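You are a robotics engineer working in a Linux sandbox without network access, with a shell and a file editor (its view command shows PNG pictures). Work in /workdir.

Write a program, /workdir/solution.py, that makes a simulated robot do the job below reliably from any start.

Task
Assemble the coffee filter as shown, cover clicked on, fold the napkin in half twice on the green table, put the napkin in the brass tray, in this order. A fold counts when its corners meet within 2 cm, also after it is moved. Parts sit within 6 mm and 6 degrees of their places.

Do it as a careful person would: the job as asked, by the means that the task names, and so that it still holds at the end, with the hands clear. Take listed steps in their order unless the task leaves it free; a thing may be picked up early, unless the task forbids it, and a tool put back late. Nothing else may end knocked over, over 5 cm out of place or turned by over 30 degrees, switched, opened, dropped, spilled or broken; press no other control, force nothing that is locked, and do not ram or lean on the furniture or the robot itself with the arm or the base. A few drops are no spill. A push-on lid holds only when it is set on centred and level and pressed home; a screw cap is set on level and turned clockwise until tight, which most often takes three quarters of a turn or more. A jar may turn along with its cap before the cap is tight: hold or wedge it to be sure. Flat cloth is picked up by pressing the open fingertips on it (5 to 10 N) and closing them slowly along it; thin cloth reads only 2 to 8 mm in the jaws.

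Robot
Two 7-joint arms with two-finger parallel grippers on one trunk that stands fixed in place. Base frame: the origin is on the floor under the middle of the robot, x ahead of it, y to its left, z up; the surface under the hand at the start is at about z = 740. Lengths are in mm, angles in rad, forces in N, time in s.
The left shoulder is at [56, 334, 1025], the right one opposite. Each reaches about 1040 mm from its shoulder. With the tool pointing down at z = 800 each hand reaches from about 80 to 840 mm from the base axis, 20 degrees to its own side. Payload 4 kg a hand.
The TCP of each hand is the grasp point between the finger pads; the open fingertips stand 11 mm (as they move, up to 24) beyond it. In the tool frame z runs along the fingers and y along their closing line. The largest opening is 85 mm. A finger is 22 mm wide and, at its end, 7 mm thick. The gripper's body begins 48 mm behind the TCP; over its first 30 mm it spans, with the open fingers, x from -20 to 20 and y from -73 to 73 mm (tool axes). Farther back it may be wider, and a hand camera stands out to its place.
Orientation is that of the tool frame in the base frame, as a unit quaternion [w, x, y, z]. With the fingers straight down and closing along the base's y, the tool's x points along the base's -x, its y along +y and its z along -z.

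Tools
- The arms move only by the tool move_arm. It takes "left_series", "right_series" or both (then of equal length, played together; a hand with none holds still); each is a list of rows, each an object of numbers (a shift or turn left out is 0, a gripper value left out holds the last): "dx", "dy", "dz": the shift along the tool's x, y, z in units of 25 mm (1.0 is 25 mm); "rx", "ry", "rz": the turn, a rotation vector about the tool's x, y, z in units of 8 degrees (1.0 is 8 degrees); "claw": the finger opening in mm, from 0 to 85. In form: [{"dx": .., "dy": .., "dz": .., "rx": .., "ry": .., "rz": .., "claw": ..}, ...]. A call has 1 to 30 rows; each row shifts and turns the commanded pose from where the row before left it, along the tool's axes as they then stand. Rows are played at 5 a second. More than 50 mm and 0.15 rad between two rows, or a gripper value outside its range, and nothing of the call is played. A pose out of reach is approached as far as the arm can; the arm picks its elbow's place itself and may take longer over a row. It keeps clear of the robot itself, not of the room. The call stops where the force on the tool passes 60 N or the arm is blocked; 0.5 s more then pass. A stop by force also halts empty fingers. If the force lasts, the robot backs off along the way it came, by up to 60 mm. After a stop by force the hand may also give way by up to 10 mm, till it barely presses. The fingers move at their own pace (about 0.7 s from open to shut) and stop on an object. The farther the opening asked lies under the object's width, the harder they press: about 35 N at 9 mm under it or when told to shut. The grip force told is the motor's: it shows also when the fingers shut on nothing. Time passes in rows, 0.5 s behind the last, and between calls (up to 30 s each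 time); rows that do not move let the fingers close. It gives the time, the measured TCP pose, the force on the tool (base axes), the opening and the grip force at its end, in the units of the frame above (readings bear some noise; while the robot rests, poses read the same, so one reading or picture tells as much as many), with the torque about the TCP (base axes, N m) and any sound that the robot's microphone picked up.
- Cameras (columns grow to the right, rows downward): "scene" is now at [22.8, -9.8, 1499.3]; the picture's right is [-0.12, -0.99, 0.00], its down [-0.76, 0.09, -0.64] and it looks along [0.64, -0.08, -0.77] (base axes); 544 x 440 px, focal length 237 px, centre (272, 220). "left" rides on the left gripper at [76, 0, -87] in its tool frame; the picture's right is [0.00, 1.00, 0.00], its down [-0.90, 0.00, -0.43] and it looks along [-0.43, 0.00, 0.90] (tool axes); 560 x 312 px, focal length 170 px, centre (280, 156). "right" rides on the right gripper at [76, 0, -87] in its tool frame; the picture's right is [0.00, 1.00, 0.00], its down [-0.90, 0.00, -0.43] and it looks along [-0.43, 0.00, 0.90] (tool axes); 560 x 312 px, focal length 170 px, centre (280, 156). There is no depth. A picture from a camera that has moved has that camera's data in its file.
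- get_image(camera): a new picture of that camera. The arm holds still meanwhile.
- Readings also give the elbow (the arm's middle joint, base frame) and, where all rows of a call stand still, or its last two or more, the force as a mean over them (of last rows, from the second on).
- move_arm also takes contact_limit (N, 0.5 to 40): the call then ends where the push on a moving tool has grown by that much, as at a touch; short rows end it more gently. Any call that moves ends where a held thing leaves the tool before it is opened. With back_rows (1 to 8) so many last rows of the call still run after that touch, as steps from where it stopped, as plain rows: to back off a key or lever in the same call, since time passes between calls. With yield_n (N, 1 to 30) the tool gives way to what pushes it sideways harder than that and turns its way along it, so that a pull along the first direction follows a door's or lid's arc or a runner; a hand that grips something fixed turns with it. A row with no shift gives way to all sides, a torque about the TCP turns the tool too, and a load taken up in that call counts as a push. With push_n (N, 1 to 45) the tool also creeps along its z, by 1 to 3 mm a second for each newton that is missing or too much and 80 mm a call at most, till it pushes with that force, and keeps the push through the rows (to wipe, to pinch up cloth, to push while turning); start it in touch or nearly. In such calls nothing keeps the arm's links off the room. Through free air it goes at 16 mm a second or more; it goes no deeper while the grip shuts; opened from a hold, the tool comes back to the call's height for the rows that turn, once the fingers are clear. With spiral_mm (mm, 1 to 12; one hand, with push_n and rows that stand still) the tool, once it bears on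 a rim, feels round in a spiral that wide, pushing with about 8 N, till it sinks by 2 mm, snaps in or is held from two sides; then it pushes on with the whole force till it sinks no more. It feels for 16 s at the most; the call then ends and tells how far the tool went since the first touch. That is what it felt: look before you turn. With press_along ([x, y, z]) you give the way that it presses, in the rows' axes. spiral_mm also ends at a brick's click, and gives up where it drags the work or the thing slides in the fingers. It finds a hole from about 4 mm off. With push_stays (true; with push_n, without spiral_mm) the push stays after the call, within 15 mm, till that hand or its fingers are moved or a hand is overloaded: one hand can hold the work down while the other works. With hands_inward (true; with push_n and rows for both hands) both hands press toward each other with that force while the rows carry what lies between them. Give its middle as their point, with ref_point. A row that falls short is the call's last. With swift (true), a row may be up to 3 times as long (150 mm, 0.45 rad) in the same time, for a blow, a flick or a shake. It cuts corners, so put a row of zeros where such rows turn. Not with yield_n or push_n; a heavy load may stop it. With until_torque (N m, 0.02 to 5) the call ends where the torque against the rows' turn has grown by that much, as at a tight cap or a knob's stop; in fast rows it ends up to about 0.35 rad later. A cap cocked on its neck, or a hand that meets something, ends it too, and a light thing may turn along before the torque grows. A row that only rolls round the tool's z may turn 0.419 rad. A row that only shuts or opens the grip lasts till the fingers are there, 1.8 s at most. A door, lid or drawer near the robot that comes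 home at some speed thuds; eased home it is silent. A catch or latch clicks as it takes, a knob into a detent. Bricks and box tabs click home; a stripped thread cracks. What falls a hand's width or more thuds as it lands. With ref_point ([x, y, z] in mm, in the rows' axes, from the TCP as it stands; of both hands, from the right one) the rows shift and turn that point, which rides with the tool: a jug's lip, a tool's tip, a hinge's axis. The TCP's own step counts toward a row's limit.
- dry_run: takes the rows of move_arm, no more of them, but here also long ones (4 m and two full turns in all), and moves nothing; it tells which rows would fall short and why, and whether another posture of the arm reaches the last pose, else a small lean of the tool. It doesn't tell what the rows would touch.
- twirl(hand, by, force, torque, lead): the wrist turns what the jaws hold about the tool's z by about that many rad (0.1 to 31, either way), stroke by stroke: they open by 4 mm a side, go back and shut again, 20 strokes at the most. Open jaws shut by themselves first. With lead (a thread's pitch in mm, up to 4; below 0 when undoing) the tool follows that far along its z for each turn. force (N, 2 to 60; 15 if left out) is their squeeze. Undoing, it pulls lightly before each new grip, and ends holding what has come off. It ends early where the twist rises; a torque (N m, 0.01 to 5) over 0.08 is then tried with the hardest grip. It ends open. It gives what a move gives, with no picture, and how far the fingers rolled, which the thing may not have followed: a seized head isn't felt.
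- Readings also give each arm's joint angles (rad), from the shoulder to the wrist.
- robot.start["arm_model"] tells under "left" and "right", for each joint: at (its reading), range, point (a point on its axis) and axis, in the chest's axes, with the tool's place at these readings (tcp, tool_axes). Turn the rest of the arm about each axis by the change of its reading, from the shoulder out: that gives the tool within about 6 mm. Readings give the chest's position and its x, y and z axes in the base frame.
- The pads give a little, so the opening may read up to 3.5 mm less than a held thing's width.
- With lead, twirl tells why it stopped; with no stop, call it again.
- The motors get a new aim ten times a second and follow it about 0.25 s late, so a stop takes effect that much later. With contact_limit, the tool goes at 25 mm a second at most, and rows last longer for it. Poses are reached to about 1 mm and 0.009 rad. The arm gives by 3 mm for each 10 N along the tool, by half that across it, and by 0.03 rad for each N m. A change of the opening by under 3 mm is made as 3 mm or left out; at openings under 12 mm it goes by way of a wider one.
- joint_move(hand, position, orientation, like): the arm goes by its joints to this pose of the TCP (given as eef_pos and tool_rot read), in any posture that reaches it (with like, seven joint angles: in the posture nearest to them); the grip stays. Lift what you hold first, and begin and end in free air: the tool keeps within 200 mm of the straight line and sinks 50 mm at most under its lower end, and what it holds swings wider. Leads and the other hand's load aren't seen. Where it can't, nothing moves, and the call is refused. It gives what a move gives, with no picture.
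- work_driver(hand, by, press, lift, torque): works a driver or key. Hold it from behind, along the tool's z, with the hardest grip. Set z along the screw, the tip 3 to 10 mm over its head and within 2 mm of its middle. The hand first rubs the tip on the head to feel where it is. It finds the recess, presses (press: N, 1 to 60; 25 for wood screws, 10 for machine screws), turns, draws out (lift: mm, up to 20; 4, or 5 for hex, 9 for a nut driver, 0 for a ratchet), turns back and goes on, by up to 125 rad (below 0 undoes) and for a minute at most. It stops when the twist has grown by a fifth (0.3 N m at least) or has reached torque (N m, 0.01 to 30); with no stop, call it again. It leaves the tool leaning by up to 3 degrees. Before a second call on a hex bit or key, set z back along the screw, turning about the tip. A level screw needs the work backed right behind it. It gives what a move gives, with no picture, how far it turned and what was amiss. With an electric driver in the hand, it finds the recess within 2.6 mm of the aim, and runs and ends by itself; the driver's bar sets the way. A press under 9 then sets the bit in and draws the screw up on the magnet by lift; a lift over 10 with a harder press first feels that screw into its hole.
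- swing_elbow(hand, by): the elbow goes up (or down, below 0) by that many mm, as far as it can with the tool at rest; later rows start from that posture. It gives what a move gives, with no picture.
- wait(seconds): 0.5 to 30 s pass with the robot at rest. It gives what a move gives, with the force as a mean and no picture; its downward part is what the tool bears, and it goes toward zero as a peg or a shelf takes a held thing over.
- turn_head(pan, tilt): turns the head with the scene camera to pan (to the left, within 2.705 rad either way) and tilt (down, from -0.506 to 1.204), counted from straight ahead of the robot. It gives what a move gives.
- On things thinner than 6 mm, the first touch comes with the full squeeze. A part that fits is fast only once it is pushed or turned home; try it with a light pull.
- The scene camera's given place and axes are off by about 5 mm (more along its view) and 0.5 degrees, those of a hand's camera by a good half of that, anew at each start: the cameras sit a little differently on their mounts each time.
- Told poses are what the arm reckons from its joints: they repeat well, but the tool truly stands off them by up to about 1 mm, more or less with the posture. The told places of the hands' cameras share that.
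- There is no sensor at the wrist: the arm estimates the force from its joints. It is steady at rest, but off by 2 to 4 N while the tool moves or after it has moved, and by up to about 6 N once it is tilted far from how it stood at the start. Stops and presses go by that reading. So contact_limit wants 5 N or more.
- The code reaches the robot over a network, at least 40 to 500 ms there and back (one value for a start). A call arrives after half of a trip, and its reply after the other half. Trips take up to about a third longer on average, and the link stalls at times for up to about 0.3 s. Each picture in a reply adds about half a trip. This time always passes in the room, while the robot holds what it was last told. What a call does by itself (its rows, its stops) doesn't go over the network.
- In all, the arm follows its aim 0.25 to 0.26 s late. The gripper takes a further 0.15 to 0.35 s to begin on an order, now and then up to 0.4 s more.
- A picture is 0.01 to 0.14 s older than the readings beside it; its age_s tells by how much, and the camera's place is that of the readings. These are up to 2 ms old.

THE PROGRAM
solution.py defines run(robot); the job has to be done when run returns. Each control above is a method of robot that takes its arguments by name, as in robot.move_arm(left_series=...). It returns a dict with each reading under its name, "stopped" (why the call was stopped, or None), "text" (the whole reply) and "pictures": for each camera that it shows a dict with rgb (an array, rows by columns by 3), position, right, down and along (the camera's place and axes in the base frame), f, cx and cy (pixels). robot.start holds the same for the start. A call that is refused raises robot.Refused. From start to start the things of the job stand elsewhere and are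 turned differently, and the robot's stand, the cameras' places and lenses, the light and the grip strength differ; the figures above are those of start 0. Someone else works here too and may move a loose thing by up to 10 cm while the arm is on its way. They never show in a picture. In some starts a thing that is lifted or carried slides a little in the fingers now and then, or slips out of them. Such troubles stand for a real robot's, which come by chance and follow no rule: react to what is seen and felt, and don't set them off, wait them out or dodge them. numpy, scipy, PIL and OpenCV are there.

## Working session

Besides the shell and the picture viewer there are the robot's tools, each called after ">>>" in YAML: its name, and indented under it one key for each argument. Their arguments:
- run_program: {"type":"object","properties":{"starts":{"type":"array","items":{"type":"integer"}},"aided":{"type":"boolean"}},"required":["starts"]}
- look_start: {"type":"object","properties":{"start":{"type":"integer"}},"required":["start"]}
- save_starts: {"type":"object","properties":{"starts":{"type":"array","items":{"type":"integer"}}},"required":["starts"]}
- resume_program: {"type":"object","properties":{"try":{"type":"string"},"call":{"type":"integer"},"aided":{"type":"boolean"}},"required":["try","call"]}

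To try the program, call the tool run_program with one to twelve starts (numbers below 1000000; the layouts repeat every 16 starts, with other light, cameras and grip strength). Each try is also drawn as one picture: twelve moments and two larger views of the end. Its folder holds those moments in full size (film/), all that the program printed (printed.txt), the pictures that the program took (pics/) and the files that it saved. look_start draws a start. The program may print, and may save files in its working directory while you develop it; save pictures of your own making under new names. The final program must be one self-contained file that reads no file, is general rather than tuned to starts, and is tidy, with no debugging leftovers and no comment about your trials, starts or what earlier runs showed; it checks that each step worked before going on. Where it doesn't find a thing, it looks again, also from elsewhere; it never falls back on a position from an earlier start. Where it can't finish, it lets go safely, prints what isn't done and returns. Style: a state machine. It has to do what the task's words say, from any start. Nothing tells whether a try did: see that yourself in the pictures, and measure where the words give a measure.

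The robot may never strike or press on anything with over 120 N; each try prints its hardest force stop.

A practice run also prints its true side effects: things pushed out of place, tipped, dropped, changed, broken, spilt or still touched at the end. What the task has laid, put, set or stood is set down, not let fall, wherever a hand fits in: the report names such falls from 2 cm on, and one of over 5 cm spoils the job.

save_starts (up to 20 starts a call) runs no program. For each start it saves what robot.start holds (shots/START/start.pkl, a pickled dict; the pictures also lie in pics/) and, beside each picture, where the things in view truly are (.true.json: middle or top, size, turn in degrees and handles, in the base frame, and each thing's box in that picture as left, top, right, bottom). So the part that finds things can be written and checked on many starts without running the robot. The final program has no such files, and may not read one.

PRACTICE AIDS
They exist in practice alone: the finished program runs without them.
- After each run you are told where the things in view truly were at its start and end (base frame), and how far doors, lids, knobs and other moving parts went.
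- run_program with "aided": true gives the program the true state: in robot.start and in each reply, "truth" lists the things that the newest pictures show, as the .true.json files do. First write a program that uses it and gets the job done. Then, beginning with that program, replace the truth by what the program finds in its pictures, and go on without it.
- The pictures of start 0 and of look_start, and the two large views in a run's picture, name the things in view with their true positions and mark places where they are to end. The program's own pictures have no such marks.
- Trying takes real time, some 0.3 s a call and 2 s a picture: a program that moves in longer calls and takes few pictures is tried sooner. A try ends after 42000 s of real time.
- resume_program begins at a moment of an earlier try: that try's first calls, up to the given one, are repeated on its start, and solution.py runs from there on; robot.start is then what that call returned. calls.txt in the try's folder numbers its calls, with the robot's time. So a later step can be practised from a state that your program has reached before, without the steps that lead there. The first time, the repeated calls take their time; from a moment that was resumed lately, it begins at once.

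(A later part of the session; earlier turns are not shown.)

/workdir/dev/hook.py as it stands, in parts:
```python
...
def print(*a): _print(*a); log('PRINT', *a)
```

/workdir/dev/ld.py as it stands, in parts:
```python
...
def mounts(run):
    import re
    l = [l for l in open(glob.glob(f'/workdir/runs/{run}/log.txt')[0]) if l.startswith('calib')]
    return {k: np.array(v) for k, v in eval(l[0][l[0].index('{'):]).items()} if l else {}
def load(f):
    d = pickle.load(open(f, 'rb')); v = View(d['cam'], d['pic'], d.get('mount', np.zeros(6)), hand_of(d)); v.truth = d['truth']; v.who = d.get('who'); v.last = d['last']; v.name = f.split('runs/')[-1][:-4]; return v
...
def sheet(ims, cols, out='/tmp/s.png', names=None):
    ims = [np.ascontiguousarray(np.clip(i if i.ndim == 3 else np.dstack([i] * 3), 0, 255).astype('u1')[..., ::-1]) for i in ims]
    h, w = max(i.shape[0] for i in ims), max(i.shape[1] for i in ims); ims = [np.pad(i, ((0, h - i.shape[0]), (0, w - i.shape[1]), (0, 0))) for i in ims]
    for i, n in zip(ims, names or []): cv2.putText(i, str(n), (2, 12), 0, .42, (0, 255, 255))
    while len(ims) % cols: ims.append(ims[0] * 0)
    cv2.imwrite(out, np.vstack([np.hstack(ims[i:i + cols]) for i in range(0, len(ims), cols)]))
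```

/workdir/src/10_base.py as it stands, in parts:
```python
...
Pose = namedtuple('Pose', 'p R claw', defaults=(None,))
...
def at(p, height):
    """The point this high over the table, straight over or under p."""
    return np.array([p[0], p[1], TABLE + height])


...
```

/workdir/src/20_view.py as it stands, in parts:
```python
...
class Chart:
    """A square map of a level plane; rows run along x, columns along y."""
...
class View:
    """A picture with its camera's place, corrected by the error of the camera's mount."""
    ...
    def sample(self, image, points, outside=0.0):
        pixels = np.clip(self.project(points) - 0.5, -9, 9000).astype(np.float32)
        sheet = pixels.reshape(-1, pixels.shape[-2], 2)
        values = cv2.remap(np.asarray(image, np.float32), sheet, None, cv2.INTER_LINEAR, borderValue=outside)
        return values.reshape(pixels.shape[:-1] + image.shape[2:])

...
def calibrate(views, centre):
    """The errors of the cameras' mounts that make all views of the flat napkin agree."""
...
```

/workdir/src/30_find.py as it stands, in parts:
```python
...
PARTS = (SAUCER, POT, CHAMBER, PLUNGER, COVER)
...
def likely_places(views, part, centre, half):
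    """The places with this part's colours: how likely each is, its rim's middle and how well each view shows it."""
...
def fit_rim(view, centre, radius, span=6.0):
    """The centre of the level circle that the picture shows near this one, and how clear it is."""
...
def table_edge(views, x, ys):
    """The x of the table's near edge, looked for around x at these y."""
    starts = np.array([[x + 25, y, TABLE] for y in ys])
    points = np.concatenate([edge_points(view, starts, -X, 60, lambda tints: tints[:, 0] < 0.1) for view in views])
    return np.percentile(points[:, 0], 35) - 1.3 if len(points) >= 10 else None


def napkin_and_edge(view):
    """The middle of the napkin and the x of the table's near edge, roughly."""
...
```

```bash
cd /workdir && cat src/60_filter.py src/90_run.py; head -40 runs/071_start5013/calls.txt; cat runs/071_start5013/pics/005_right.json
```

```text
STACK = (POT, CHAMBER, PLUNGER, COVER)
BASE = {POT: SAUCER, CHAMBER: POT, PLUNGER: CHAMBER, COVER: CHAMBER}  # the part on whose rim each one is centred


def top_of(part):
    return part.seat + part.height


def grip_pose(part, foot, R, claw=None):
    """The hand's pose when it holds the part with its foot at this point."""
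    return Pose(foot + (part.grip - 18 + 11 * abs(R[2, 0])) * Z - 18 * R[:, 2], R, claw)


def look_pose(rim, R, claw=None):
    """The hand's pose for a close look at the circle with this centre."""
    return Pose(rim - R @ [45, 0, 78], R, claw)


def approach_width(part):
    return part.width + 24


class FilterStates(Bench):
    """The states that build the coffee filter on its saucer, all with the left hand."""

    def __init__(self, robot):
        super().__init__(robot)
        self.places = {}
        self.todo = list(STACK)
        self.held = self.tried = None
        self.tilt = 0
        self.foot_in_hand = self.up_in_hand = None
        self.rest = None  # the hand's pose that puts the held part back on the table
        self.clicks_before = 0
        self.clicked = False

    def built(self):
        return [SAUCER] + [part for part in STACK if part not in self.todo]

    def note_places(self, found):
        self.places.update(found)
        for part, place in self.places.items():
            self.room.put(part, place, part.radius + 1, part.height)
        for part in self.built()[1:]:
            self.room.put(part, self.places[SAUCER], part.radius + 1, top_of(part))

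    def best_yaw(self, poses_for, claw, tilt, ignore, from_yaw=None):
        """The merit of the yaw at which the hand does these poses most safely, and that yaw."""
        if from_yaw is None:
            from_yaw = yaw_and_lean(self.arms.aim['left'].R)[0]
        options = []
        for yaw in range(0, 360, 10):
            poses = poses_for(down(yaw, tilt))
            bearing = heading(poses[0].p - SHOULDER['left'])
            swing = abs((yaw - bearing) % 360 - (from_yaw - bearing) % 360)
            merit = min(self.room.clearance(poses, claw, ignore), 22) + 2 * min(reach_margin('left', poses), 12)
            options.append((merit - swing / 45, yaw))
        return max(options)

    def pick_poses(self, part, R):
        grip = grip_pose(part, self.places[part], R)
        return [look_pose(at(self.places[part], part.rim), R), raised(grip, 45), grip, raised(grip, 80)]

    def put_poses(self, part, R):
        over = grip_pose(part, at(self.places[SAUCER], max(top_of(BASE[part]) + 20, 48)), R)
        aside = over._replace(p=over.p - 62 * unit(flat(R[:, 0])))
        return [aside, over, grip_pose(part, at(self.places[SAUCER], part.seat), R), raised(over, 25)]

    def best_put(self, part, tilt, from_yaw=None):
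        ignore = [part, *self.built()]
        return self.best_yaw(partial(self.put_poses, part), approach_width(part), tilt, ignore, from_yaw)

    def plan_grip(self, part):
        """The tilt for this part and the yaw at which to pick it up."""
        options = []
        for tilt in (0, 6, -6, 12, -12, 18, -18, 24, -24):
            pick, yaw = self.best_yaw(partial(self.pick_poses, part), approach_width(part), tilt, [part])
            put, _ = self.best_put(part, tilt, yaw)
            options.append((pick + put - abs(tilt), tilt, yaw))
            if options[0][0] > 80:
                break
        log('plan', part.name, max(options))
        return max(options)[1:]

    def look_at(self, rim):
        """A close picture of the circle with this centre."""
        _, yaw = self.best_yaw(lambda R: [look_pose(rim, R)], 85, 0, [])
        self.go('left', look_pose(rim, down(yaw)))
        return self.look('left')

    def seated(self, view, part):
        """Whether the picture shows this part at its place in the stack."""
        middle = self.places[SAUCER]
        if part is PLUNGER:  # it shows as a bright floor in the dark chamber
            floor = Chart(middle, 12, 2, part.seat + part.rim)
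            log('floor', view.sample(view.tints[..., 2], floor.points).mean())
            return view.sample(view.tints[..., 2], floor.points).mean() > -1.1 and self.seated(view, CHAMBER)
        rim, strength = fit_rim(view, at(middle, part.seat + part.rim), part.radius)
        cmp('seated %.2f' % strength, part, rim)
        return strength > 0.75 and norm(rim[:2] - middle[:2]) < 5.5

    def still_held(self, view):
        """How far the held part has sunk in the fingers; trouble if it has slid by more than a little."""
        if not self.held.step:  # on its short knob it cannot slide far without falling out
            return 0.0
        hand = view.hand
        front = unit(flat(hand.R[:, 0]))
        upright = np.column_stack([front, np.cross(Z, front), Z])
        (aside, up, tip), strength = fit_held(view, self.held, hand.p + hand.R @ self.foot_in_hand, upright)
        log('in hand', np.round([aside, up, tip, strength], 2)); held(self.held, hand)
        if strength < 0.55 or abs(aside) > 5 or up < -11 or abs(tip) > 5:
            raise Trouble(f'the {self.held.name} has slid in the fingers')
        return max(-up - 2, 0)

    def load(self):
        """Balls (x, y, z, radius in the tool's frame) that cover the foot of the held part."""
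        up, radius = self.up_in_hand, self.held.radius - 10
        return [(*(self.foot_in_hand + 10 * up + radius * turn(up, angle) @ Y), 11) for angle in range(0, 360, 45)]

    def set_down(self):
        """Put a held part back where it stood, and open the hand."""
        arms, part = self.arms, self.held
        if part and arms.opening('left') > 3:
            if norm(flat(self.rest.p - arms.aim['left'].p)) > 8:
                self.rise('left', top_of(BASE[part]) + part.grip + 20)
                self.go('left', raised(self.rest, 48), part.grip + 76, self.load(), [part])
            arms.move(left=[raised(self.rest, -3)], step=4, contact_limit=6)
        self.held = None
        arms.claw('left', min(arms.opening('left') + 14, 85))
        self.rise('left', 150)

    def take_stock(self):
        """Look over the table anew: where the saucer and the loose parts are, and how much of the filter stands."""
        self.set_down()
        self.rise('left', 215)
        self.park('left')
        middle = at([self.room.edge + 240, self.napkin[1] + 390], 0)
        views = []
        for dx, dy, yaw in ((-50, -110, 270), (-50, 90, 270), (50, 20, 90), (-100, -120, 90), (60, -60, 180)):
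            self.arms.travel(left=within_reach('left', Pose(middle + [dx, dy, 240], down(yaw), 85)))
            views.append(self.look('left'))
            found = find_parts(views, [SAUCER, *self.todo], middle, 290)
            if len(views) > 1 and len(found) > len(self.todo):
                break
        for part in PARTS: cmp('survey', part, found.get(part))
        if SAUCER not in found and len(self.built()) == 1:  # under the stack it is hard to see
            raise Trouble('the saucer was not found')
        self.note_places(found)
        while self.todo and self.todo[0] not in found:
            part = self.todo[0]
            view = self.look_at(at(self.places[SAUCER], max(part.seat + part.rim, top_of(BASE[part]))))
            self.note_places({SAUCER: at(fit_rim(view, at(self.places[SAUCER], SAUCER.rim), SAUCER.radius)[0], 0)})
            taken = [self.places[SAUCER], *found.values()]
            if self.seated(view, part):
                self.todo.remove(part)
            elif part.step and (place := find_fallen(views, part, middle, 290, taken)) is not None:
                found[part] = self.places[part] = place
            elif part in self.places and self.tried == part:
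                return self.lift_off
            else:
                raise Trouble(f'the {part.name} was not found')
        for part in self.todo:
            if part not in found:
                raise Trouble(f'the {part.name} was not found')
        self.note_places({})
        return self.fetch_part if self.todo else self.click_cover

    def grip(self, part, pose, foot, up=Z):
        """Bring the open hand to pose, grip the part whose foot and up are these, and lift it."""
        arms = self.arms
        if arms.move(left=[pose], step=5, contact_limit=10):
            raise Trouble(f'the hand met something at the {part.name}')
        arms.claw('left', 0, rows=1)
        if abs(arms.opening('left') - part.width + 0.5) > 3:
            raise Trouble(f'the {part.name} is not in the fingers')
        hand = arms.pose('left')
        self.held, self.rest = part, pose
        self.foot_in_hand, self.up_in_hand = hand.R.T @ (foot - hand.p) * [1, 0, 1], pose.R.T @ up
        self.clicks_before = arms.clicks
        arms.shift('left', 48 * Z, step=16)

    def lift_off(self):
        """Take a part that does not sit right off the stack again."""
        part, self.tried = self.tried, None
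        foot = at(self.places[SAUCER], part.seat + 2)
        _, yaw = self.best_put(part, 0)
        self.go('left', raised(grip_pose(part, foot, down(yaw), approach_width(part)), 45))
        try:
            self.grip(part, grip_pose(part, foot, down(yaw)), foot)
        finally:
            self.rest = grip_pose(part, self.places[part], down(yaw))
        return self.take_stock

    def plan_standing(self, part, middle, axis):
        """The hand's poses to take a lying tube and to stand it at a free place, a quarter turn about its closing line.

        Where the hand cannot lean far enough for that, the tube is first laid down again at a better place.
        """
        claw, room = approach_width(part), self.room

        def merit(pose, aside):
            poses = [pose, backed(pose, 55)]
            sideways = backed(pose, 365).p[1] - self.napkin[1] - 680  # the wrist keeps off a wall beside the table
            return (3 * min(room.clearance(poses, claw, [part]), 12) + 3 * min(height_over_table(pose, claw), 8)
                    + min(reach_margin('left', poses) - aside, 15) - max(sideways, 0))

        def freedom(spot):
            strain = max(abs(norm(flat(spot - SHOULDER['left'])) - 480) - 150, 0)
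            return min(room.gap(spot[None], 0, [part]), 90) - strain - norm(spot - middle) / 15

        leftmost = max(place[1] for place in self.places.values())
        grid = product(room.edge + np.arange(70, 400, 40), np.arange(self.napkin[1] + 240, leftmost + 40, 40))
        spots = sorted((at(spot, 0) for spot in grid), key=freedom)[-12:]
        options = []
        for lean, side in product(range(-20, 71, 10), (1, -1)):
            R = down(heading(side * axis) + 180, side * lean)
            pick = backed(Pose(middle + 4 * axis, R), 5)
            foot, picking = R.T @ (middle - part.height / 2 * axis - pick.p), merit(pick, 0)
            for spot, swing in product(spots, range(-90, 91, 30) if lean >= 30 else (-90, 90)):
                yaw = heading(spot - SHOULDER['left']) + 180 + swing
                if lean >= 30:
                    R = down(yaw, side * (lean - 90))
                    put, cost = Pose(spot - R @ foot, R), abs(swing) / 30
                else:
                    put, cost = Pose(at(spot, pick.p[2] - TABLE), down(yaw, side * lean)), 25
                options.append((picking + merit(put, 15) + freedom(spot) / 2 - cost, pick, put))
        log('plan standing', max(option[0] for option in options))
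        return max(options, key=lambda option: option[0])[1:]

    def stand_up(self):
        """Take a tube that has fallen on its side, and stand it on its foot."""
        arms, part = self.arms, self.todo[0]
        views = [self.look('left')]
        middle, angle, strength = fit_lying(views, part, self.places[part])
        log('lying', middle, angle, strength)
        if strength > 0.7:
            views.append(self.look_at(at(middle, 54)))
            middle, angle, strength = fit_lying(views, part, middle)
            log('lying', middle, angle, strength, TRUTH.get(NAME[part.name]))
        if strength < 0.8:
            raise Trouble(f'the {part.name} is not where it was')
        axis = turn(Z, angle) @ X
        log('evidence', [round(step_strength(view, part, middle, axis) - step_strength(view, part, middle, -axis), 2) for view in views])
        axis = max(axis, -axis, key=lambda up: sum(step_strength(view, part, middle, up) for view in views))
        self.note_places({part: at(middle, 0)})
        pick, put = self.plan_standing(part, middle, axis)
        self.go('left', backed(pick, 55)._replace(claw=approach_width(part)))
        self.grip(part, pick, middle - part.height / 2 * axis, axis)
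        self.go('left', raised(put, 25), 120, self.load(), [part])
        if not arms.shift('left', -33 * Z, step=3, contact_limit=6):
            raise Trouble('the table was not felt')
        self.held = None
        arms.claw('left', approach_width(part))
        arms.move(left=[raised(backed(put, 55), 10), raised(backed(put, 55), 110)], step=20)
        self.note_places({part: at(carried(Pose(middle, pick.R), pick, put).p, 0)})
        return self.fetch_part

    def fetch_part(self):
        """Look at the next part from close by, grip it and lift it."""
        part = self.todo[0]
        self.tilt, yaw = self.plan_grip(part)
        R, expected = down(yaw, self.tilt), self.places[part]
        self.go('left', look_pose(at(expected, part.rim), R, approach_width(part)))
        view = self.look('left')
        found = find_parts([view], self.todo, expected, 40, [self.places[SAUCER]])
        cmp('near', part, found.get(part))
        rim, strength = fit_rim(view, at(found.get(part, expected), part.rim), part.radius)
        cmp('fit %.2f' % strength, part, rim)
        if part.step and (part not in found or strength < 0.72):
            return self.stand_up
        if part not in found or norm(found[part] - expected) > 12:
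            raise Trouble(f'the {part.name} is not where it was')
        self.note_places({part: at(rim, 0)})
        pose = grip_pose(part, self.places[part], R)
        self.arms.move(left=[raised(pose, 45)])
        self.grip(part, pose, self.places[part])
        self.still_held(self.look('left'))
        return self.stack_part

    def stack_part(self):
        """Carry the held part to the stack, lower it into its place and let go."""
        arms, part, base = self.arms, self.held, BASE[self.held]
        _, yaw = self.best_put(part, self.tilt)
        R = down(yaw, self.tilt)
        self.go('left', self.put_poses(part, R)[0], part.grip + 45, self.load(), [part])
        view = self.look('left')
        sunk = self.still_held(view)
        rim, strength = fit_rim(view, at(self.places[SAUCER], base.seat + base.rim), base.radius)
        cmp('base %.2f' % strength, base, rim)
        if strength < 0.85:
            self.todo = list(STACK[max(PARTS.index(base) - 1, 0):])
            raise Trouble(f'the {base.name} is not where it was')
        self.note_places({SAUCER: at(rim, 0)})

        def holding(height):
            return Pose(at(rim, height + sunk) - R @ self.foot_in_hand, R)

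        def height_over_seat():
            return arms.pose('left').p[2] - holding(part.seat).p[2]

        arms.move(left=[holding(top_of(base) + 20)])
        arms.settle('left', holding(top_of(base) + 14))
        self.tried = part
        if not arms.shift('left', (part.seat - top_of(base) - sunk - 21) * Z, step=2, contact_limit=7):
            raise Trouble(f'the {base.name} was not felt')
        log('over seat', height_over_seat())
        if height_over_seat() > 4.5:
            arms.move(left=[arms.aim['left']] * 3, push_n=9, spiral_mm=4, press_along=(R.T @ -Z).tolist())
            log('over seat', height_over_seat())
        if height_over_seat() > 5.5:
            raise Trouble(f'the {part.name} does not go into its place')
        self.held = None
        arms.claw('left', part.width + (6 if part is PLUNGER else 16))  # wider, the fingers would jam in the chamber
        arms.shift('left', 55 * Z)
        arms.resync('left')
        arms.move(left=[look_pose(at(rim, max(part.seat + part.rim, top_of(base))), R)])
        if not self.seated(self.look('left'), part):
            raise Trouble(f'the {part.name} is not seen in its place')
        self.todo.remove(part)
        self.note_places({})
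        return self.fetch_part if self.todo else self.click_cover

    def click_cover(self):
        """Press on the cover's knob with the shut fingertips, harder and harder, till the click is heard."""
        arms = self.arms
        knob = at(self.places[SAUCER], top_of(COVER))
        _, yaw = self.best_yaw(lambda R: [tip_pose(knob + 30 * Z, R), tip_pose(knob, R)], 0, 0, self.built())
        self.go('left', tip_pose(knob + 30 * Z, down(yaw), 0))
        arms.settle('left', tip_pose(knob + 10 * Z, down(yaw), 0))
        if not arms.shift('left', -17 * Z, step=2, contact_limit=7):
            raise Trouble("the cover's knob was not felt")
        log('knob', tip_of(arms.pose('left')) - knob)
        for push in (15, 25, 35, 45, 45):
            if arms.clicks == self.clicks_before:
                arms.move(left=[arms.aim['left']] * 8, push_n=push)
        if arms.clicks == self.clicks_before:
            arms.shift('left', -4 * Z, step=1, contact_limit=8)
        log('knob', tip_of(arms.pose('left')) - knob)
        arms.shift('left', 70 * Z)
        if arms.clicks == self.clicks_before:
            raise Trouble('the cover did not click')
        if not self.seated(self.look_at(knob), COVER):
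            raise Trouble('the cover is not seen in its place')
        self.clicked = True
        return self.find_napkin


class Job(NapkinStates):
    """Runs the states.  Each one returns the next; after trouble, the table of recoveries names it."""

    def recoveries(self):
        table = {self.survey: [self.survey],
                 self.take_stock: [self.take_stock, self.fetch_part, self.stand_up, self.stack_part, self.lift_off,
                                   self.click_cover],
                 self.put_napkin_down: [self.pinch_napkin, self.lay_strip],
                 self.find_napkin: [self.find_napkin],
                 self.find_corner: [self.find_corner, self.turn_strip, self.draw_pack, self.give_corner_back],
                 self.give_corner_back: [self.grip_strip, self.grip_pack],
                 self.check_tray: [self.check_tray]}
        return {state: recovery for recovery, states in table.items() for state in states}

    def run(self):
        state, recoveries, troubles = self.survey, self.recoveries(), Counter()
        for _ in range(MOST_STATES):
            try:
                state = state()
                if state is None:
                    return print('The filter is assembled, and the napkin lies folded in the tray.')
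            except (Trouble, self.robot.Refused) as trouble:
                print(f'{state.__name__}: {trouble}')
                if isinstance(trouble, Slipped):
                    self.held = None
                troubles[state, str(trouble)] += 1
                if state not in recoveries or troubles[state, str(trouble)] > MOST_REPEATS:
                    break
                state = recoveries[state]
        self.give_up()

    def give_up(self):
        """Put down what is held, take the hands away and tell what is not done."""
        steps = [self.put_napkin_down if self.clicked else self.set_down] + [partial(self.park, hand) for hand in HANDS]
        for step in steps if self.room else ():
            with suppress(Trouble, self.robot.Refused):
                step()
        undone = [f'the {part.name} is not in its place' for part in self.todo]
        undone += ['the cover is not clicked on'] * (not self.clicked)
        undone += [f'the napkin has {self.folds} of its 2 folds'] * (self.folds < 2)
        print('Not done:', '; '.join(undone + ['the napkin is not seen lying folded in the tray']))


def run(robot):
    Job(robot).run()
1 3.1 s move_arm
2 4.4 s turn_head
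3 4.5 s get_image
4 7.3 s move_arm
5 7.3 s get_image
6 8.6 s move_arm
7 8.7 s get_image
8 12.6 s move_arm
9 17.9 s move_arm
10 18.1 s get_image
11 23.5 s move_arm
12 23.6 s get_image
13 29.9 s move_arm
14 29.9 s get_image
15 32.7 s move_arm
16 32.8 s get_image
17 34.0 s move_arm
18 34.1 s get_image
19 38.0 s move_arm
20 43.4 s move_arm
21 43.5 s get_image
22 49.7 s move_arm
23 49.8 s get_image
24 56.1 s move_arm
25 56.2 s get_image
26 58.9 s move_arm
27 59.0 s get_image
28 61.0 s move_arm
29 61.1 s get_image
30 65.0 s move_arm
31 71.1 s move_arm
32 71.2 s get_image
33 76.7 s move_arm
34 76.8 s get_image
35 83.2 s move_arm
36 83.3 s get_image
37 86.1 s move_arm
38 86.2 s get_image
39 87.4 s move_arm
40 87.5 s get_image
{"position": [615.6, -2.9, 1025.7], "right": [1.0, -0.0018, -0.0051], "down": [0.0006, -0.9014, 0.4331], "along": [-0.0053, -0.4331, -0.9014], "f": 170.2, "cx": 280.0, "cy": 156.0, "age_s": 0.034}
```

```bash
cd /workdir && python - <<'EOF'
import cv2, numpy as np
d='runs/071_start5013/pics/'
ims=[cv2.imread(d+n+'.png') for n in ('003_scene','005_right','007_right','012_left','015_left')]
h=max(i.shape[0] for i in ims);w=max(i.shape[1] for i in ims)
ims=[np.pad(i,((0,h-i.shape[0]),(0,w-i.shape[1]),(0,0))) for i in ims]+[np.zeros((h,w,3),'u1')]
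cv2.imwrite('/tmp/s.png',np.vstack([np.hstack(ims[:3]),np.hstack(ims[3:])]))
EOF
```

```text
(no output)
```

View /tmp/s.png

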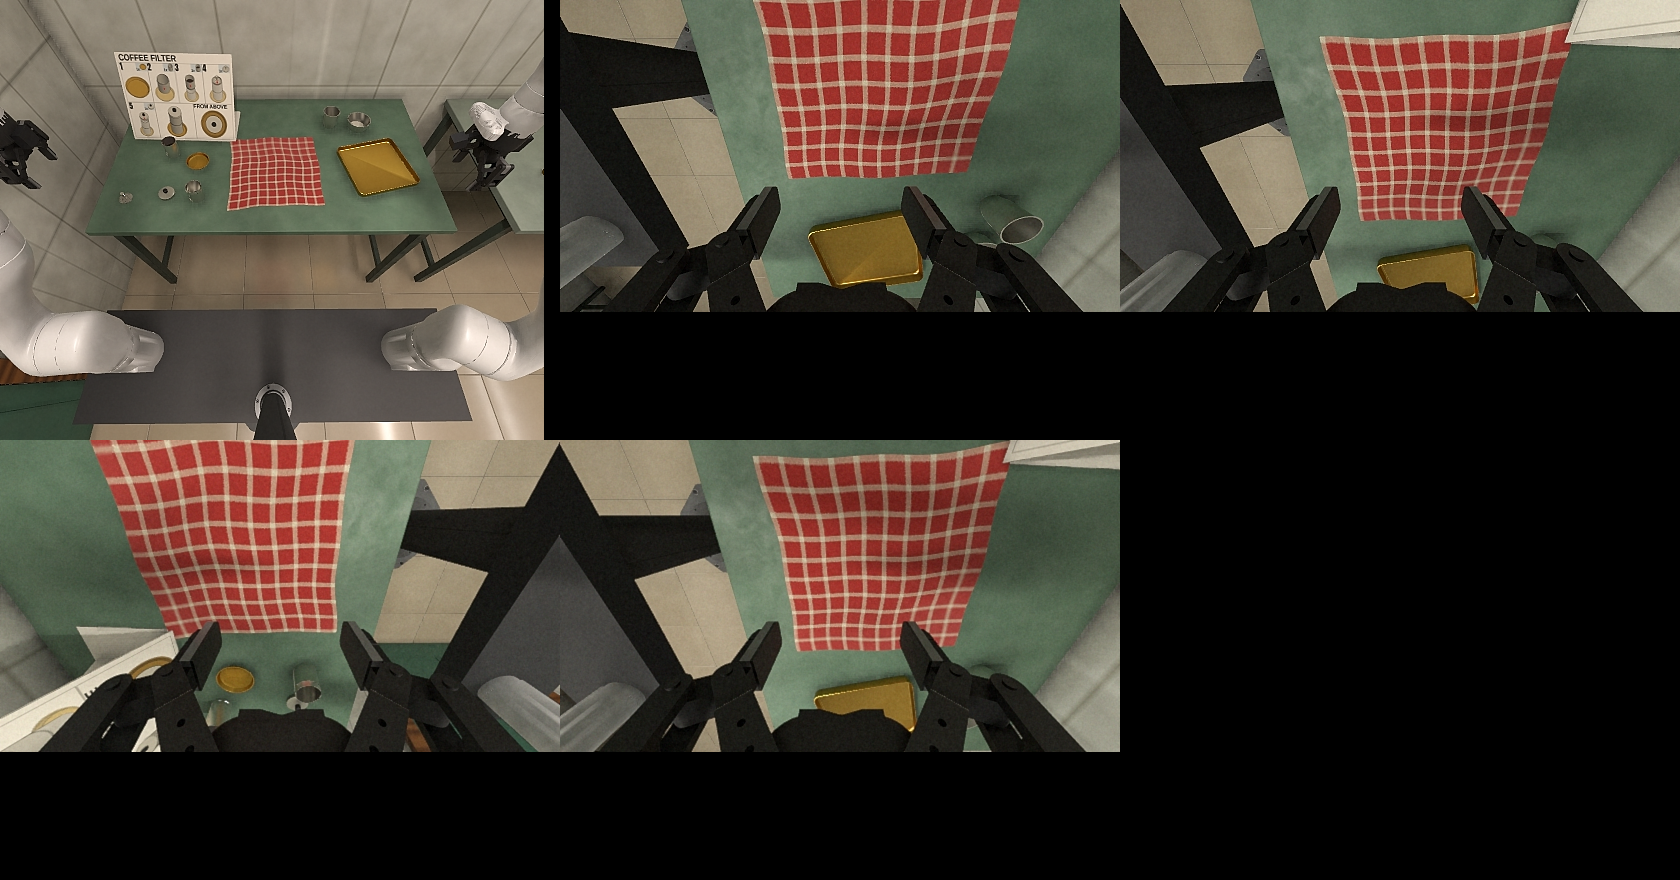

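```bash
cd /workdir && cat > dev/lp.py <<'EOF'
"""load pictures of unaided runs (pics/*.png + json)"""
import json
exec(open('/workdir/dev/ld.py').read())
log = lambda *a: None
CAMAX = np.array([[0, 1, 0], [-0.9014, 0, -0.4331], [-0.4331, 0, 0.9014]]).T
def pic(f, mounts={}, claw=85):
    d = json.load(open(f[:-4] + '.json')); d['rgb'] = cv2.imread(f[:-4] + '.png')[..., ::-1].copy(); cam = f[:-4].split('_')[-1]
    hand = None
    if cam != 'scene':
        A = np.array([d[k] for k in ('right', 'down', 'along')]).T; R = Rotation.from_matrix(A @ CAMAX.T).as_matrix()
        hand = Pose(np.array(d['position']) - R @ [76, 0, -87], R, claw)
    v = View(cam, d, mounts.get(cam, np.zeros(6)), hand); v.name = f.split('/')[-1][:-4]; return v
def pics(run, mounts={}):
    return [pic(f, mounts) for f in sorted(glob.glob(f'/workdir/runs/{run}/pics/*.png')) if '/000_' not in f]
EOF
cat > /tmp/a.py <<'EOF'
exec(open('/workdir/dev/lp.py').read())
vs = pics('071_start5013')
for k in range(0, 35, 5):
    v = vs[k:k+5]
    c, e = napkin_and_edge(v[0]); print([x.name for x in v], c, e)
    calibrate(v, c); print(table_edge(v[1:], e, c[1] + np.arange(-400, 400, 10)))
v = vs[:5]; c, e = napkin_and_edge(v[0]); calibrate(v, c)
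ch = Chart([620, 0], 560, 2)
sheet([np.clip(128 + 600 * x.sample(x.tints, ch.points)[..., 0], 0, 255) for x in v] + [v[0].sample(v[0].rgb, ch.points)], 3)
for x in v:
    pts = np.array([[xx, 0, 740.] for xx in range(380, 500, 6)])[None]
    print(np.round(x.sample(x.tints, pts)[0, :, 0] * 100).astype(int))
EOF
python /tmp/a.py
```

```text
['003_scene', '005_right', '007_right', '012_left', '015_left'] [660.6 -10.6 740. ] 384.0
None
['018_scene', '020_right', '022_right', '027_left', '030_left'] [660.6 -10.6 740. ] 384.0
None
['033_scene', '035_right', '037_right', '042_left', '045_left'] [660.6 -10.6 740. ] 384.0
None
['048_scene', '050_right', '052_right', '057_left', '060_left'] [660.6 -10.6 740. ] 384.0
None
['063_scene', '065_right', '067_right', '071_left', '074_left'] [660.6 -10.6 740. ] 384.0
None
['077_scene', '079_right', '081_right', '085_left', '088_left'] [660.6 -10.6 740. ] 384.0
None
['090_scene', '092_right', '094_right', '098_left', '101_left'] [660.5 -10.6 740. ] 384.0
None
[31 32 31 21  4  1  2  1  1  1  1  0  0  1  1  1  1  1  1  1]
[17 20 23 17 18 19  2  1  1 -1  0  0  3  3  0  0  2  2  4  1]
[25 25 23 24 24 23  4  1  1  2  3  3  2  2  1  2  1  3  2  1]
[25 22 21 19 18 15  3  1  2  2  3  0  3  3  3  4  3  5  2  4]
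[24 24 25 23 19 15  2  2  2  2  2  1  2  2  2  1  3  4  3  2]
```

View /tmp/s.png

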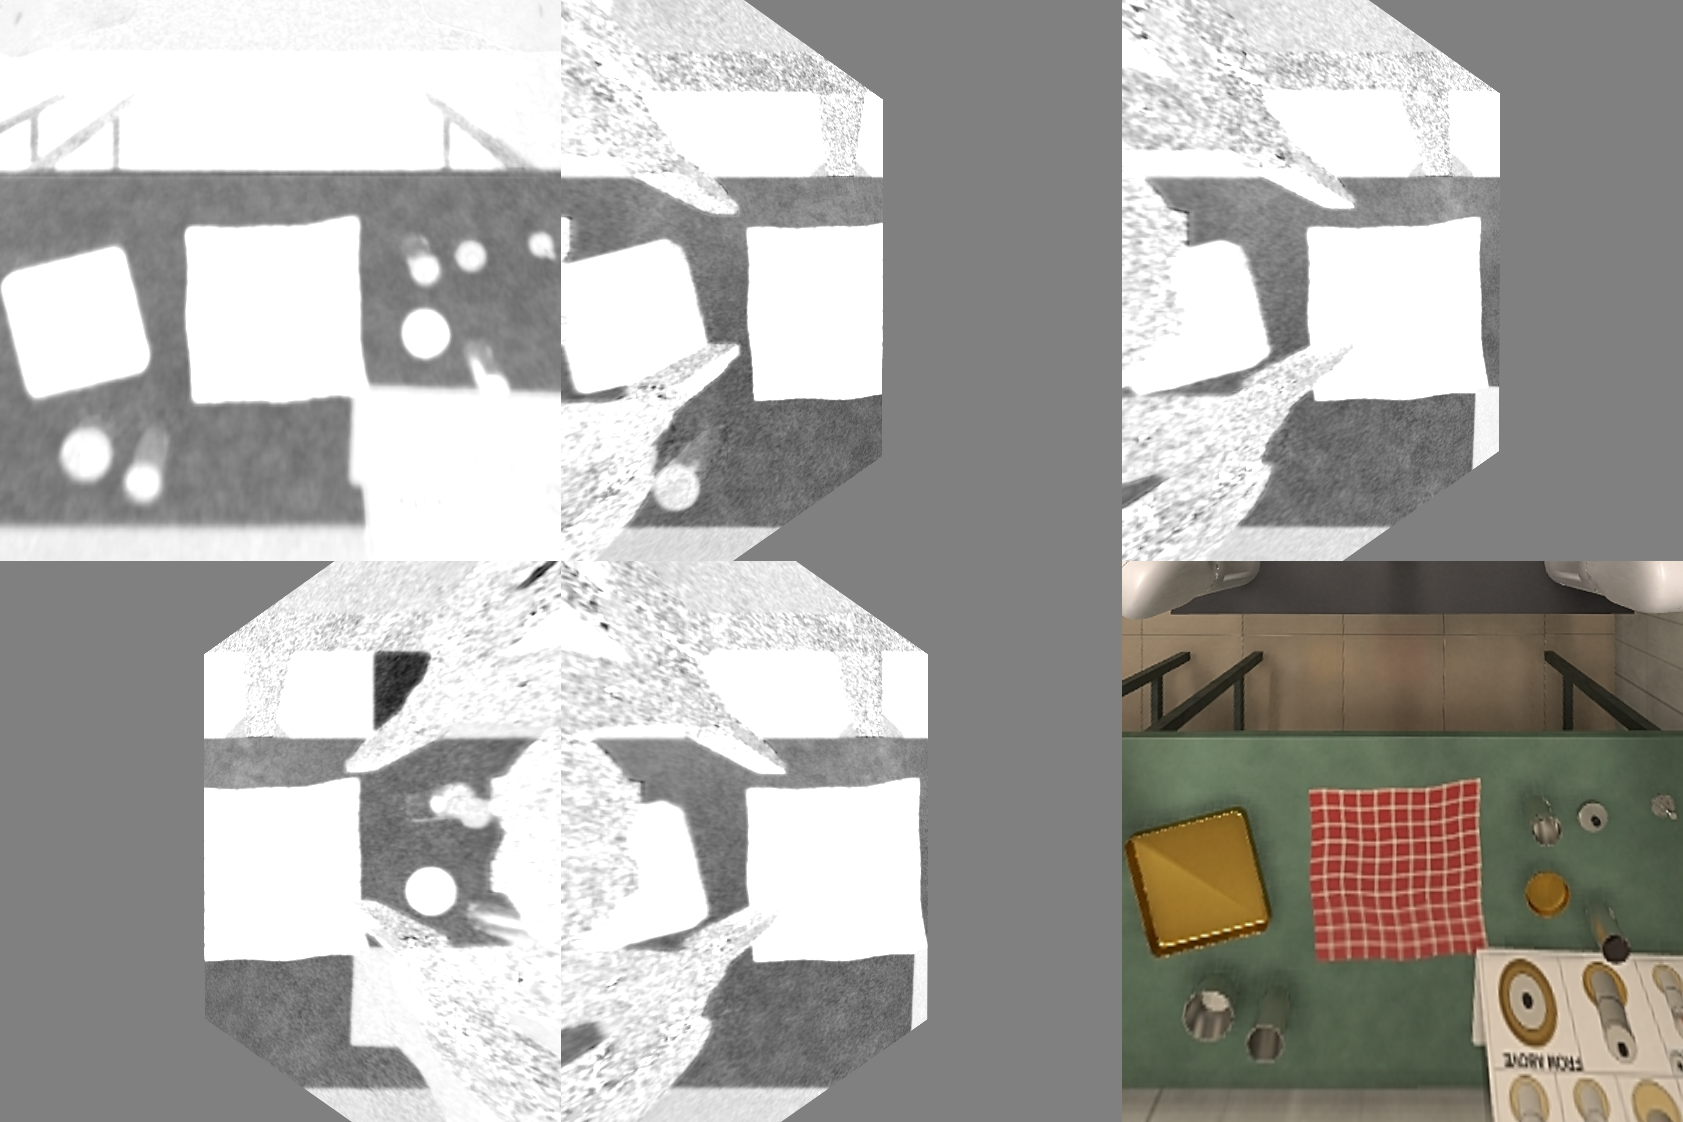

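```bash
cd /workdir && cat > /tmp/a.py <<'EOF'
exec(open('/workdir/dev/lp.py').read())
vs = pics('071_start5017')
v = vs[:5]; c, e = napkin_and_edge(v[0]); m = calibrate(v, c); print(m)
vs = pics('071_start5017', m)
print([x.name for x in vs[:14]])
sheet([x.rgb for x in vs[5:11]], 3)
views = vs[5:10]
mid = at([310 + 240, c[1] + 390], 0)
for part in PARTS:
    for score, rim, weights in likely_places(views, part, mid, 290):
        rims = [fit_rim(view, rim, part.radius, 4)[1] if weight else 0 for view, weight in zip(views, weights)]
        print(part.name, round(score, 2), rim, np.round(weights, 2).tolist(), np.round(rims, 2).tolist(), round(score ** .5 * np.average(rims, weights=weights), 2))
EOF
python /tmp/a.py
```

```text
{'left': array([ 1. ,  3.4, -3.2,  0.1, -0.2,  0. ]), 'right': array([ 0.6, -2.5,  1.8,  0.1, -0.3, -0.2]), 'scene': array([-2.7, -0.4, -6.6,  0.5, -0.1,  0. ])}
['003_scene', '005_right', '007_right', '012_left', '015_left', '021_left', '024_left', '027_left', '029_left', '032_left', '037_left', '040_left', '043_left', '045_left']
saucer 0.51 [651.5 302.6 752. ] [1.0, 0.55, 1.07, 0.98, 0.89] [1.0, 0.9900000095367432, 1.0, 0.9900000095367432, 0.9900000095367432] 0.71
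pot 0.41 [353.3 607.4 800. ] [0.0, 0.25, 0.0, 0.0, 0.0] [0.0, 0.55, 0.0, 0.0, 0.0] 0.35
pot 0.21 [359.3 448.4 800. ] [0.0, 0.44, 0.41, 0.3, 0.0] [0.0, 0.28, 0.5, 0.43, 0.0] 0.18
pot 0.24 [362.3 277.4 800. ] [0.42, 0.0, 0.24, 0.44, 0.0] [0.21, 0.0, 0.44, 0.23, 0.0] 0.13
pot 0.51 [458.3 514.4 800. ] [0.0, 0.81, 0.36, 0.0, 0.0] [0.0, 0.85, 0.25, 0.0, 0.0] 0.48
pot 0.28 [461.3 478.4 800. ] [0.0, 0.79, 0.63, 0.0, 0.0] [0.0, 0.32, 0.89, 0.0, 0.0] 0.3
pot 0.3 [566.3 283.4 800. ] [1.15, 0.0, 1.29, 1.24, 0.88] [0.37, 0.0, 0.38, 0.24, 0.35] 0.18
pot 0.93 [632.3 469.4 800. ] [0.0, 1.52, 1.22, 0.69, 0.06] [0.0, 0.82, 0.91, 0.87, 0.94] 0.83
pot 0.2 [746.3 433.4 800. ] [1.22, 1.33, 1.43, 0.85, 1.53] [0.44999998807907104, 0.4099999964237213, 0.4000000059604645, 0.4000000059604645, 0.25999999046325684] 0.17
pot 0.21 [746.3 508.4 800. ] [0.0, 1.63, 1.04, 0.57, 1.12] [0.0, 0.53, 0.49, 0.49, 0.38] 0.22
pot 0.26 [749.3 535.4 800. ] [0.0, 1.67, 0.9, 0.49, 0.98] [0.0, 0.5, 0.28, 0.26, 0.28] 0.19
chamber 0.42 [383.6 355.7 806. ] [0.52, 0.41, 0.53, 0.45, 0.0] [1.0, 1.0, 1.0, 1.0, 0.0] 0.65
plunger 0.21 [293.8 481.9 742.5] [0.0, 0.27, 0.23, 0.18, 0.0] [0.0, 0.3, 0.55, 0.31, 0.0] 0.17
plunger 0.26 [293.8 628.9 742.5] [0.0, 0.15, 0.02, 0.0, 0.0] [0.0, 0.5, 0.7, 0.0, 0.0] 0.27
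plunger 0.22 [296.8 256.9 742.5] [0.24, 0.0, 0.21, 0.26, 0.0] [0.26, 0.0, 0.51, 0.26, 0.0] 0.16
plunger 0.22 [386.8 175.9 742.5] [0.3, 0.0, 0.0, 0.39, 0.0] [0.92, 0.0, 0.0, 0.94, 0.0] 0.44
plunger 0.39 [416.8 499.9 742.5] [0.0, 0.47, 0.37, 0.0, 0.0] [0.0, 0.73, 0.68, 0.0, 0.0] 0.44
plunger 0.56 [539.8 271.9 742.5] [0.66, 0.0, 0.73, 0.73, 0.53] [0.92, 0.0, 0.85, 0.91, 0.78] 0.65
plunger 0.21 [608.8 508.9 742.5] [0.0, 0.93, 0.65, 0.41, 0.56] [0.0, 0.27, 0.63, 0.57, 0.58] 0.22
plunger 0.23 [617.8 481.9 742.5] [0.0, 0.91, 0.73, 0.46, 0.62] [0.0, 0.35, 0.54, 0.33, 0.54] 0.21
plunger 0.21 [746.8 295.9 742.5] [0.91, 0.49, 0.97, 0.92, 0.98] [0.25999999046325684, 0.44999998807907104, 0.23000000417232513, 0.41999998688697815, 0.20999999344348907] 0.14
plunger 0.23 [746.8 451.9 742.5] [0.76, 0.86, 0.82, 0.54, 0.87] [0.41999998688697815, 0.36000001430511475, 0.33000001311302185, 0.46000000834465027, 0.3499999940395355] 0.18
plunger 0.2 [746.8 484.9 742.5] [0.0, 0.92, 0.74, 0.47, 0.79] [0.0, 0.45, 0.38, 0.36, 0.38] 0.18
plunger 0.2 [746.8 511.9 742.5] [0.0, 0.95, 0.68, 0.42, 0.71] [0.0, 0.4, 0.51, 0.45, 0.44] 0.2
plunger 0.29 [749.8 541.9 742.5] [0.0, 0.97, 0.6, 0.37, 0.64] [0.0, 0.53, 0.43, 0.48, 0.5] 0.26
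plunger 0.27 [752.8 148.9 742.5] [0.55, 0.26, 0.0, 0.92, 0.65] [0.64, 0.63, 0.0, 0.63, 0.48] 0.3
cover 0.84 [417.5 506.6 749. ] [0.0, 0.49, 0.38, 0.0, 0.0] [0.0, 0.92, 0.95, 0.0, 0.0] 0.86
```

View /tmp/s.png

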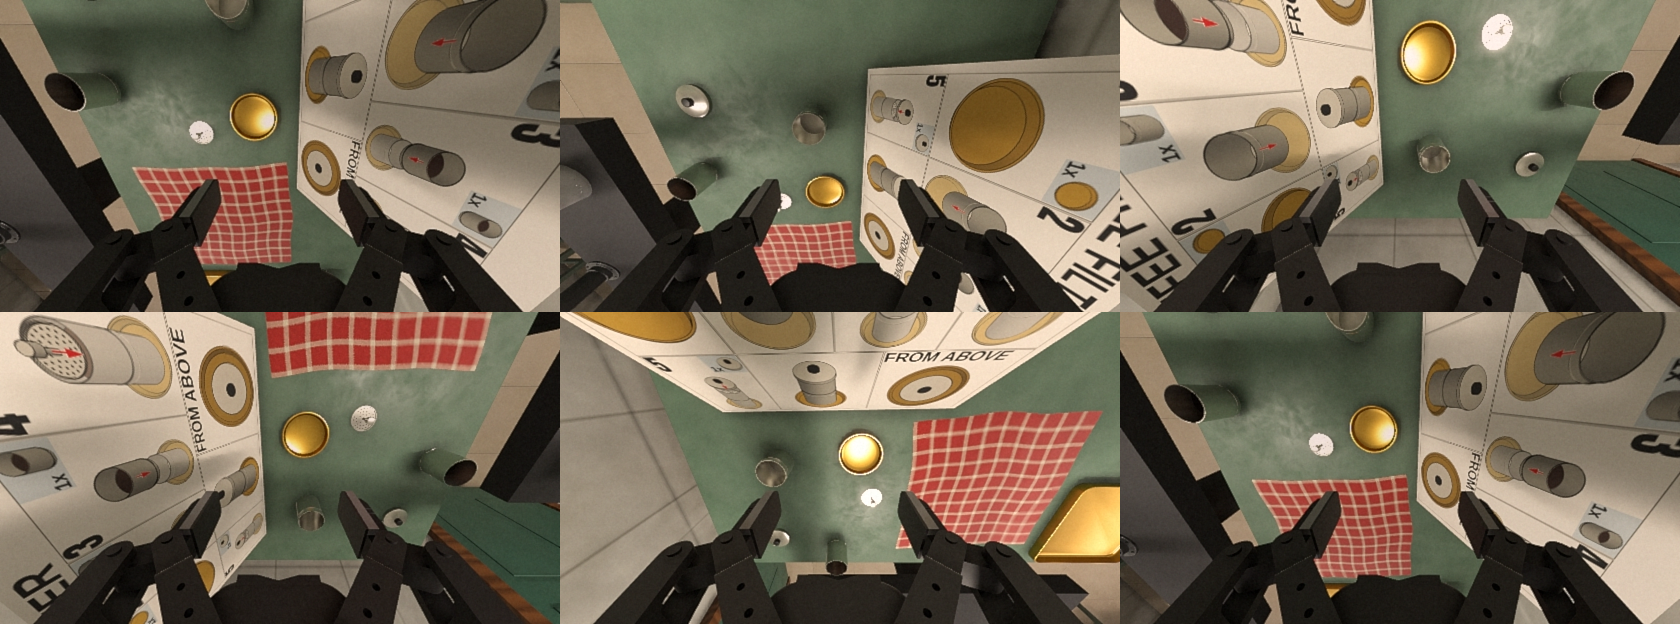

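```bash
cd /workdir && cat > /tmp/a.py <<'EOF'
exec(open('/workdir/dev/lp.py').read())
vs = pics('071_start5017')
v = vs[:5]; c, e = napkin_and_edge(v[0]); m = calibrate(v, c); print(c, e, napkin_and_edge(v[0]))
print(table_edge(v[1:], e, c[1] + np.arange(-400, 400, 10)))
print([x.hand.p for x in vs[5:10]])
ch = Chart([620, 0], 560, 2)
sheet([np.clip(128 + 600 * x.sample(x.tints, ch.points)[..., 0], 0, 255) for x in v] + [v[0].sample(v[0].rgb, ch.points)], 3)
EOF
python /tmp/a.py
```

```text
[544.4  18.1 740. ] 596.0 (array([557.3,  22.6, 740. ]), np.float64(304.0))
587.8322481096853
[array([698. , 303.3, 981.5]), array([683.9, 475.4, 980.8]), array([695.2, 406.9, 980.9]), array([697.8, 292.7, 980.5]), array([699. , 343.9, 980.7])]
```

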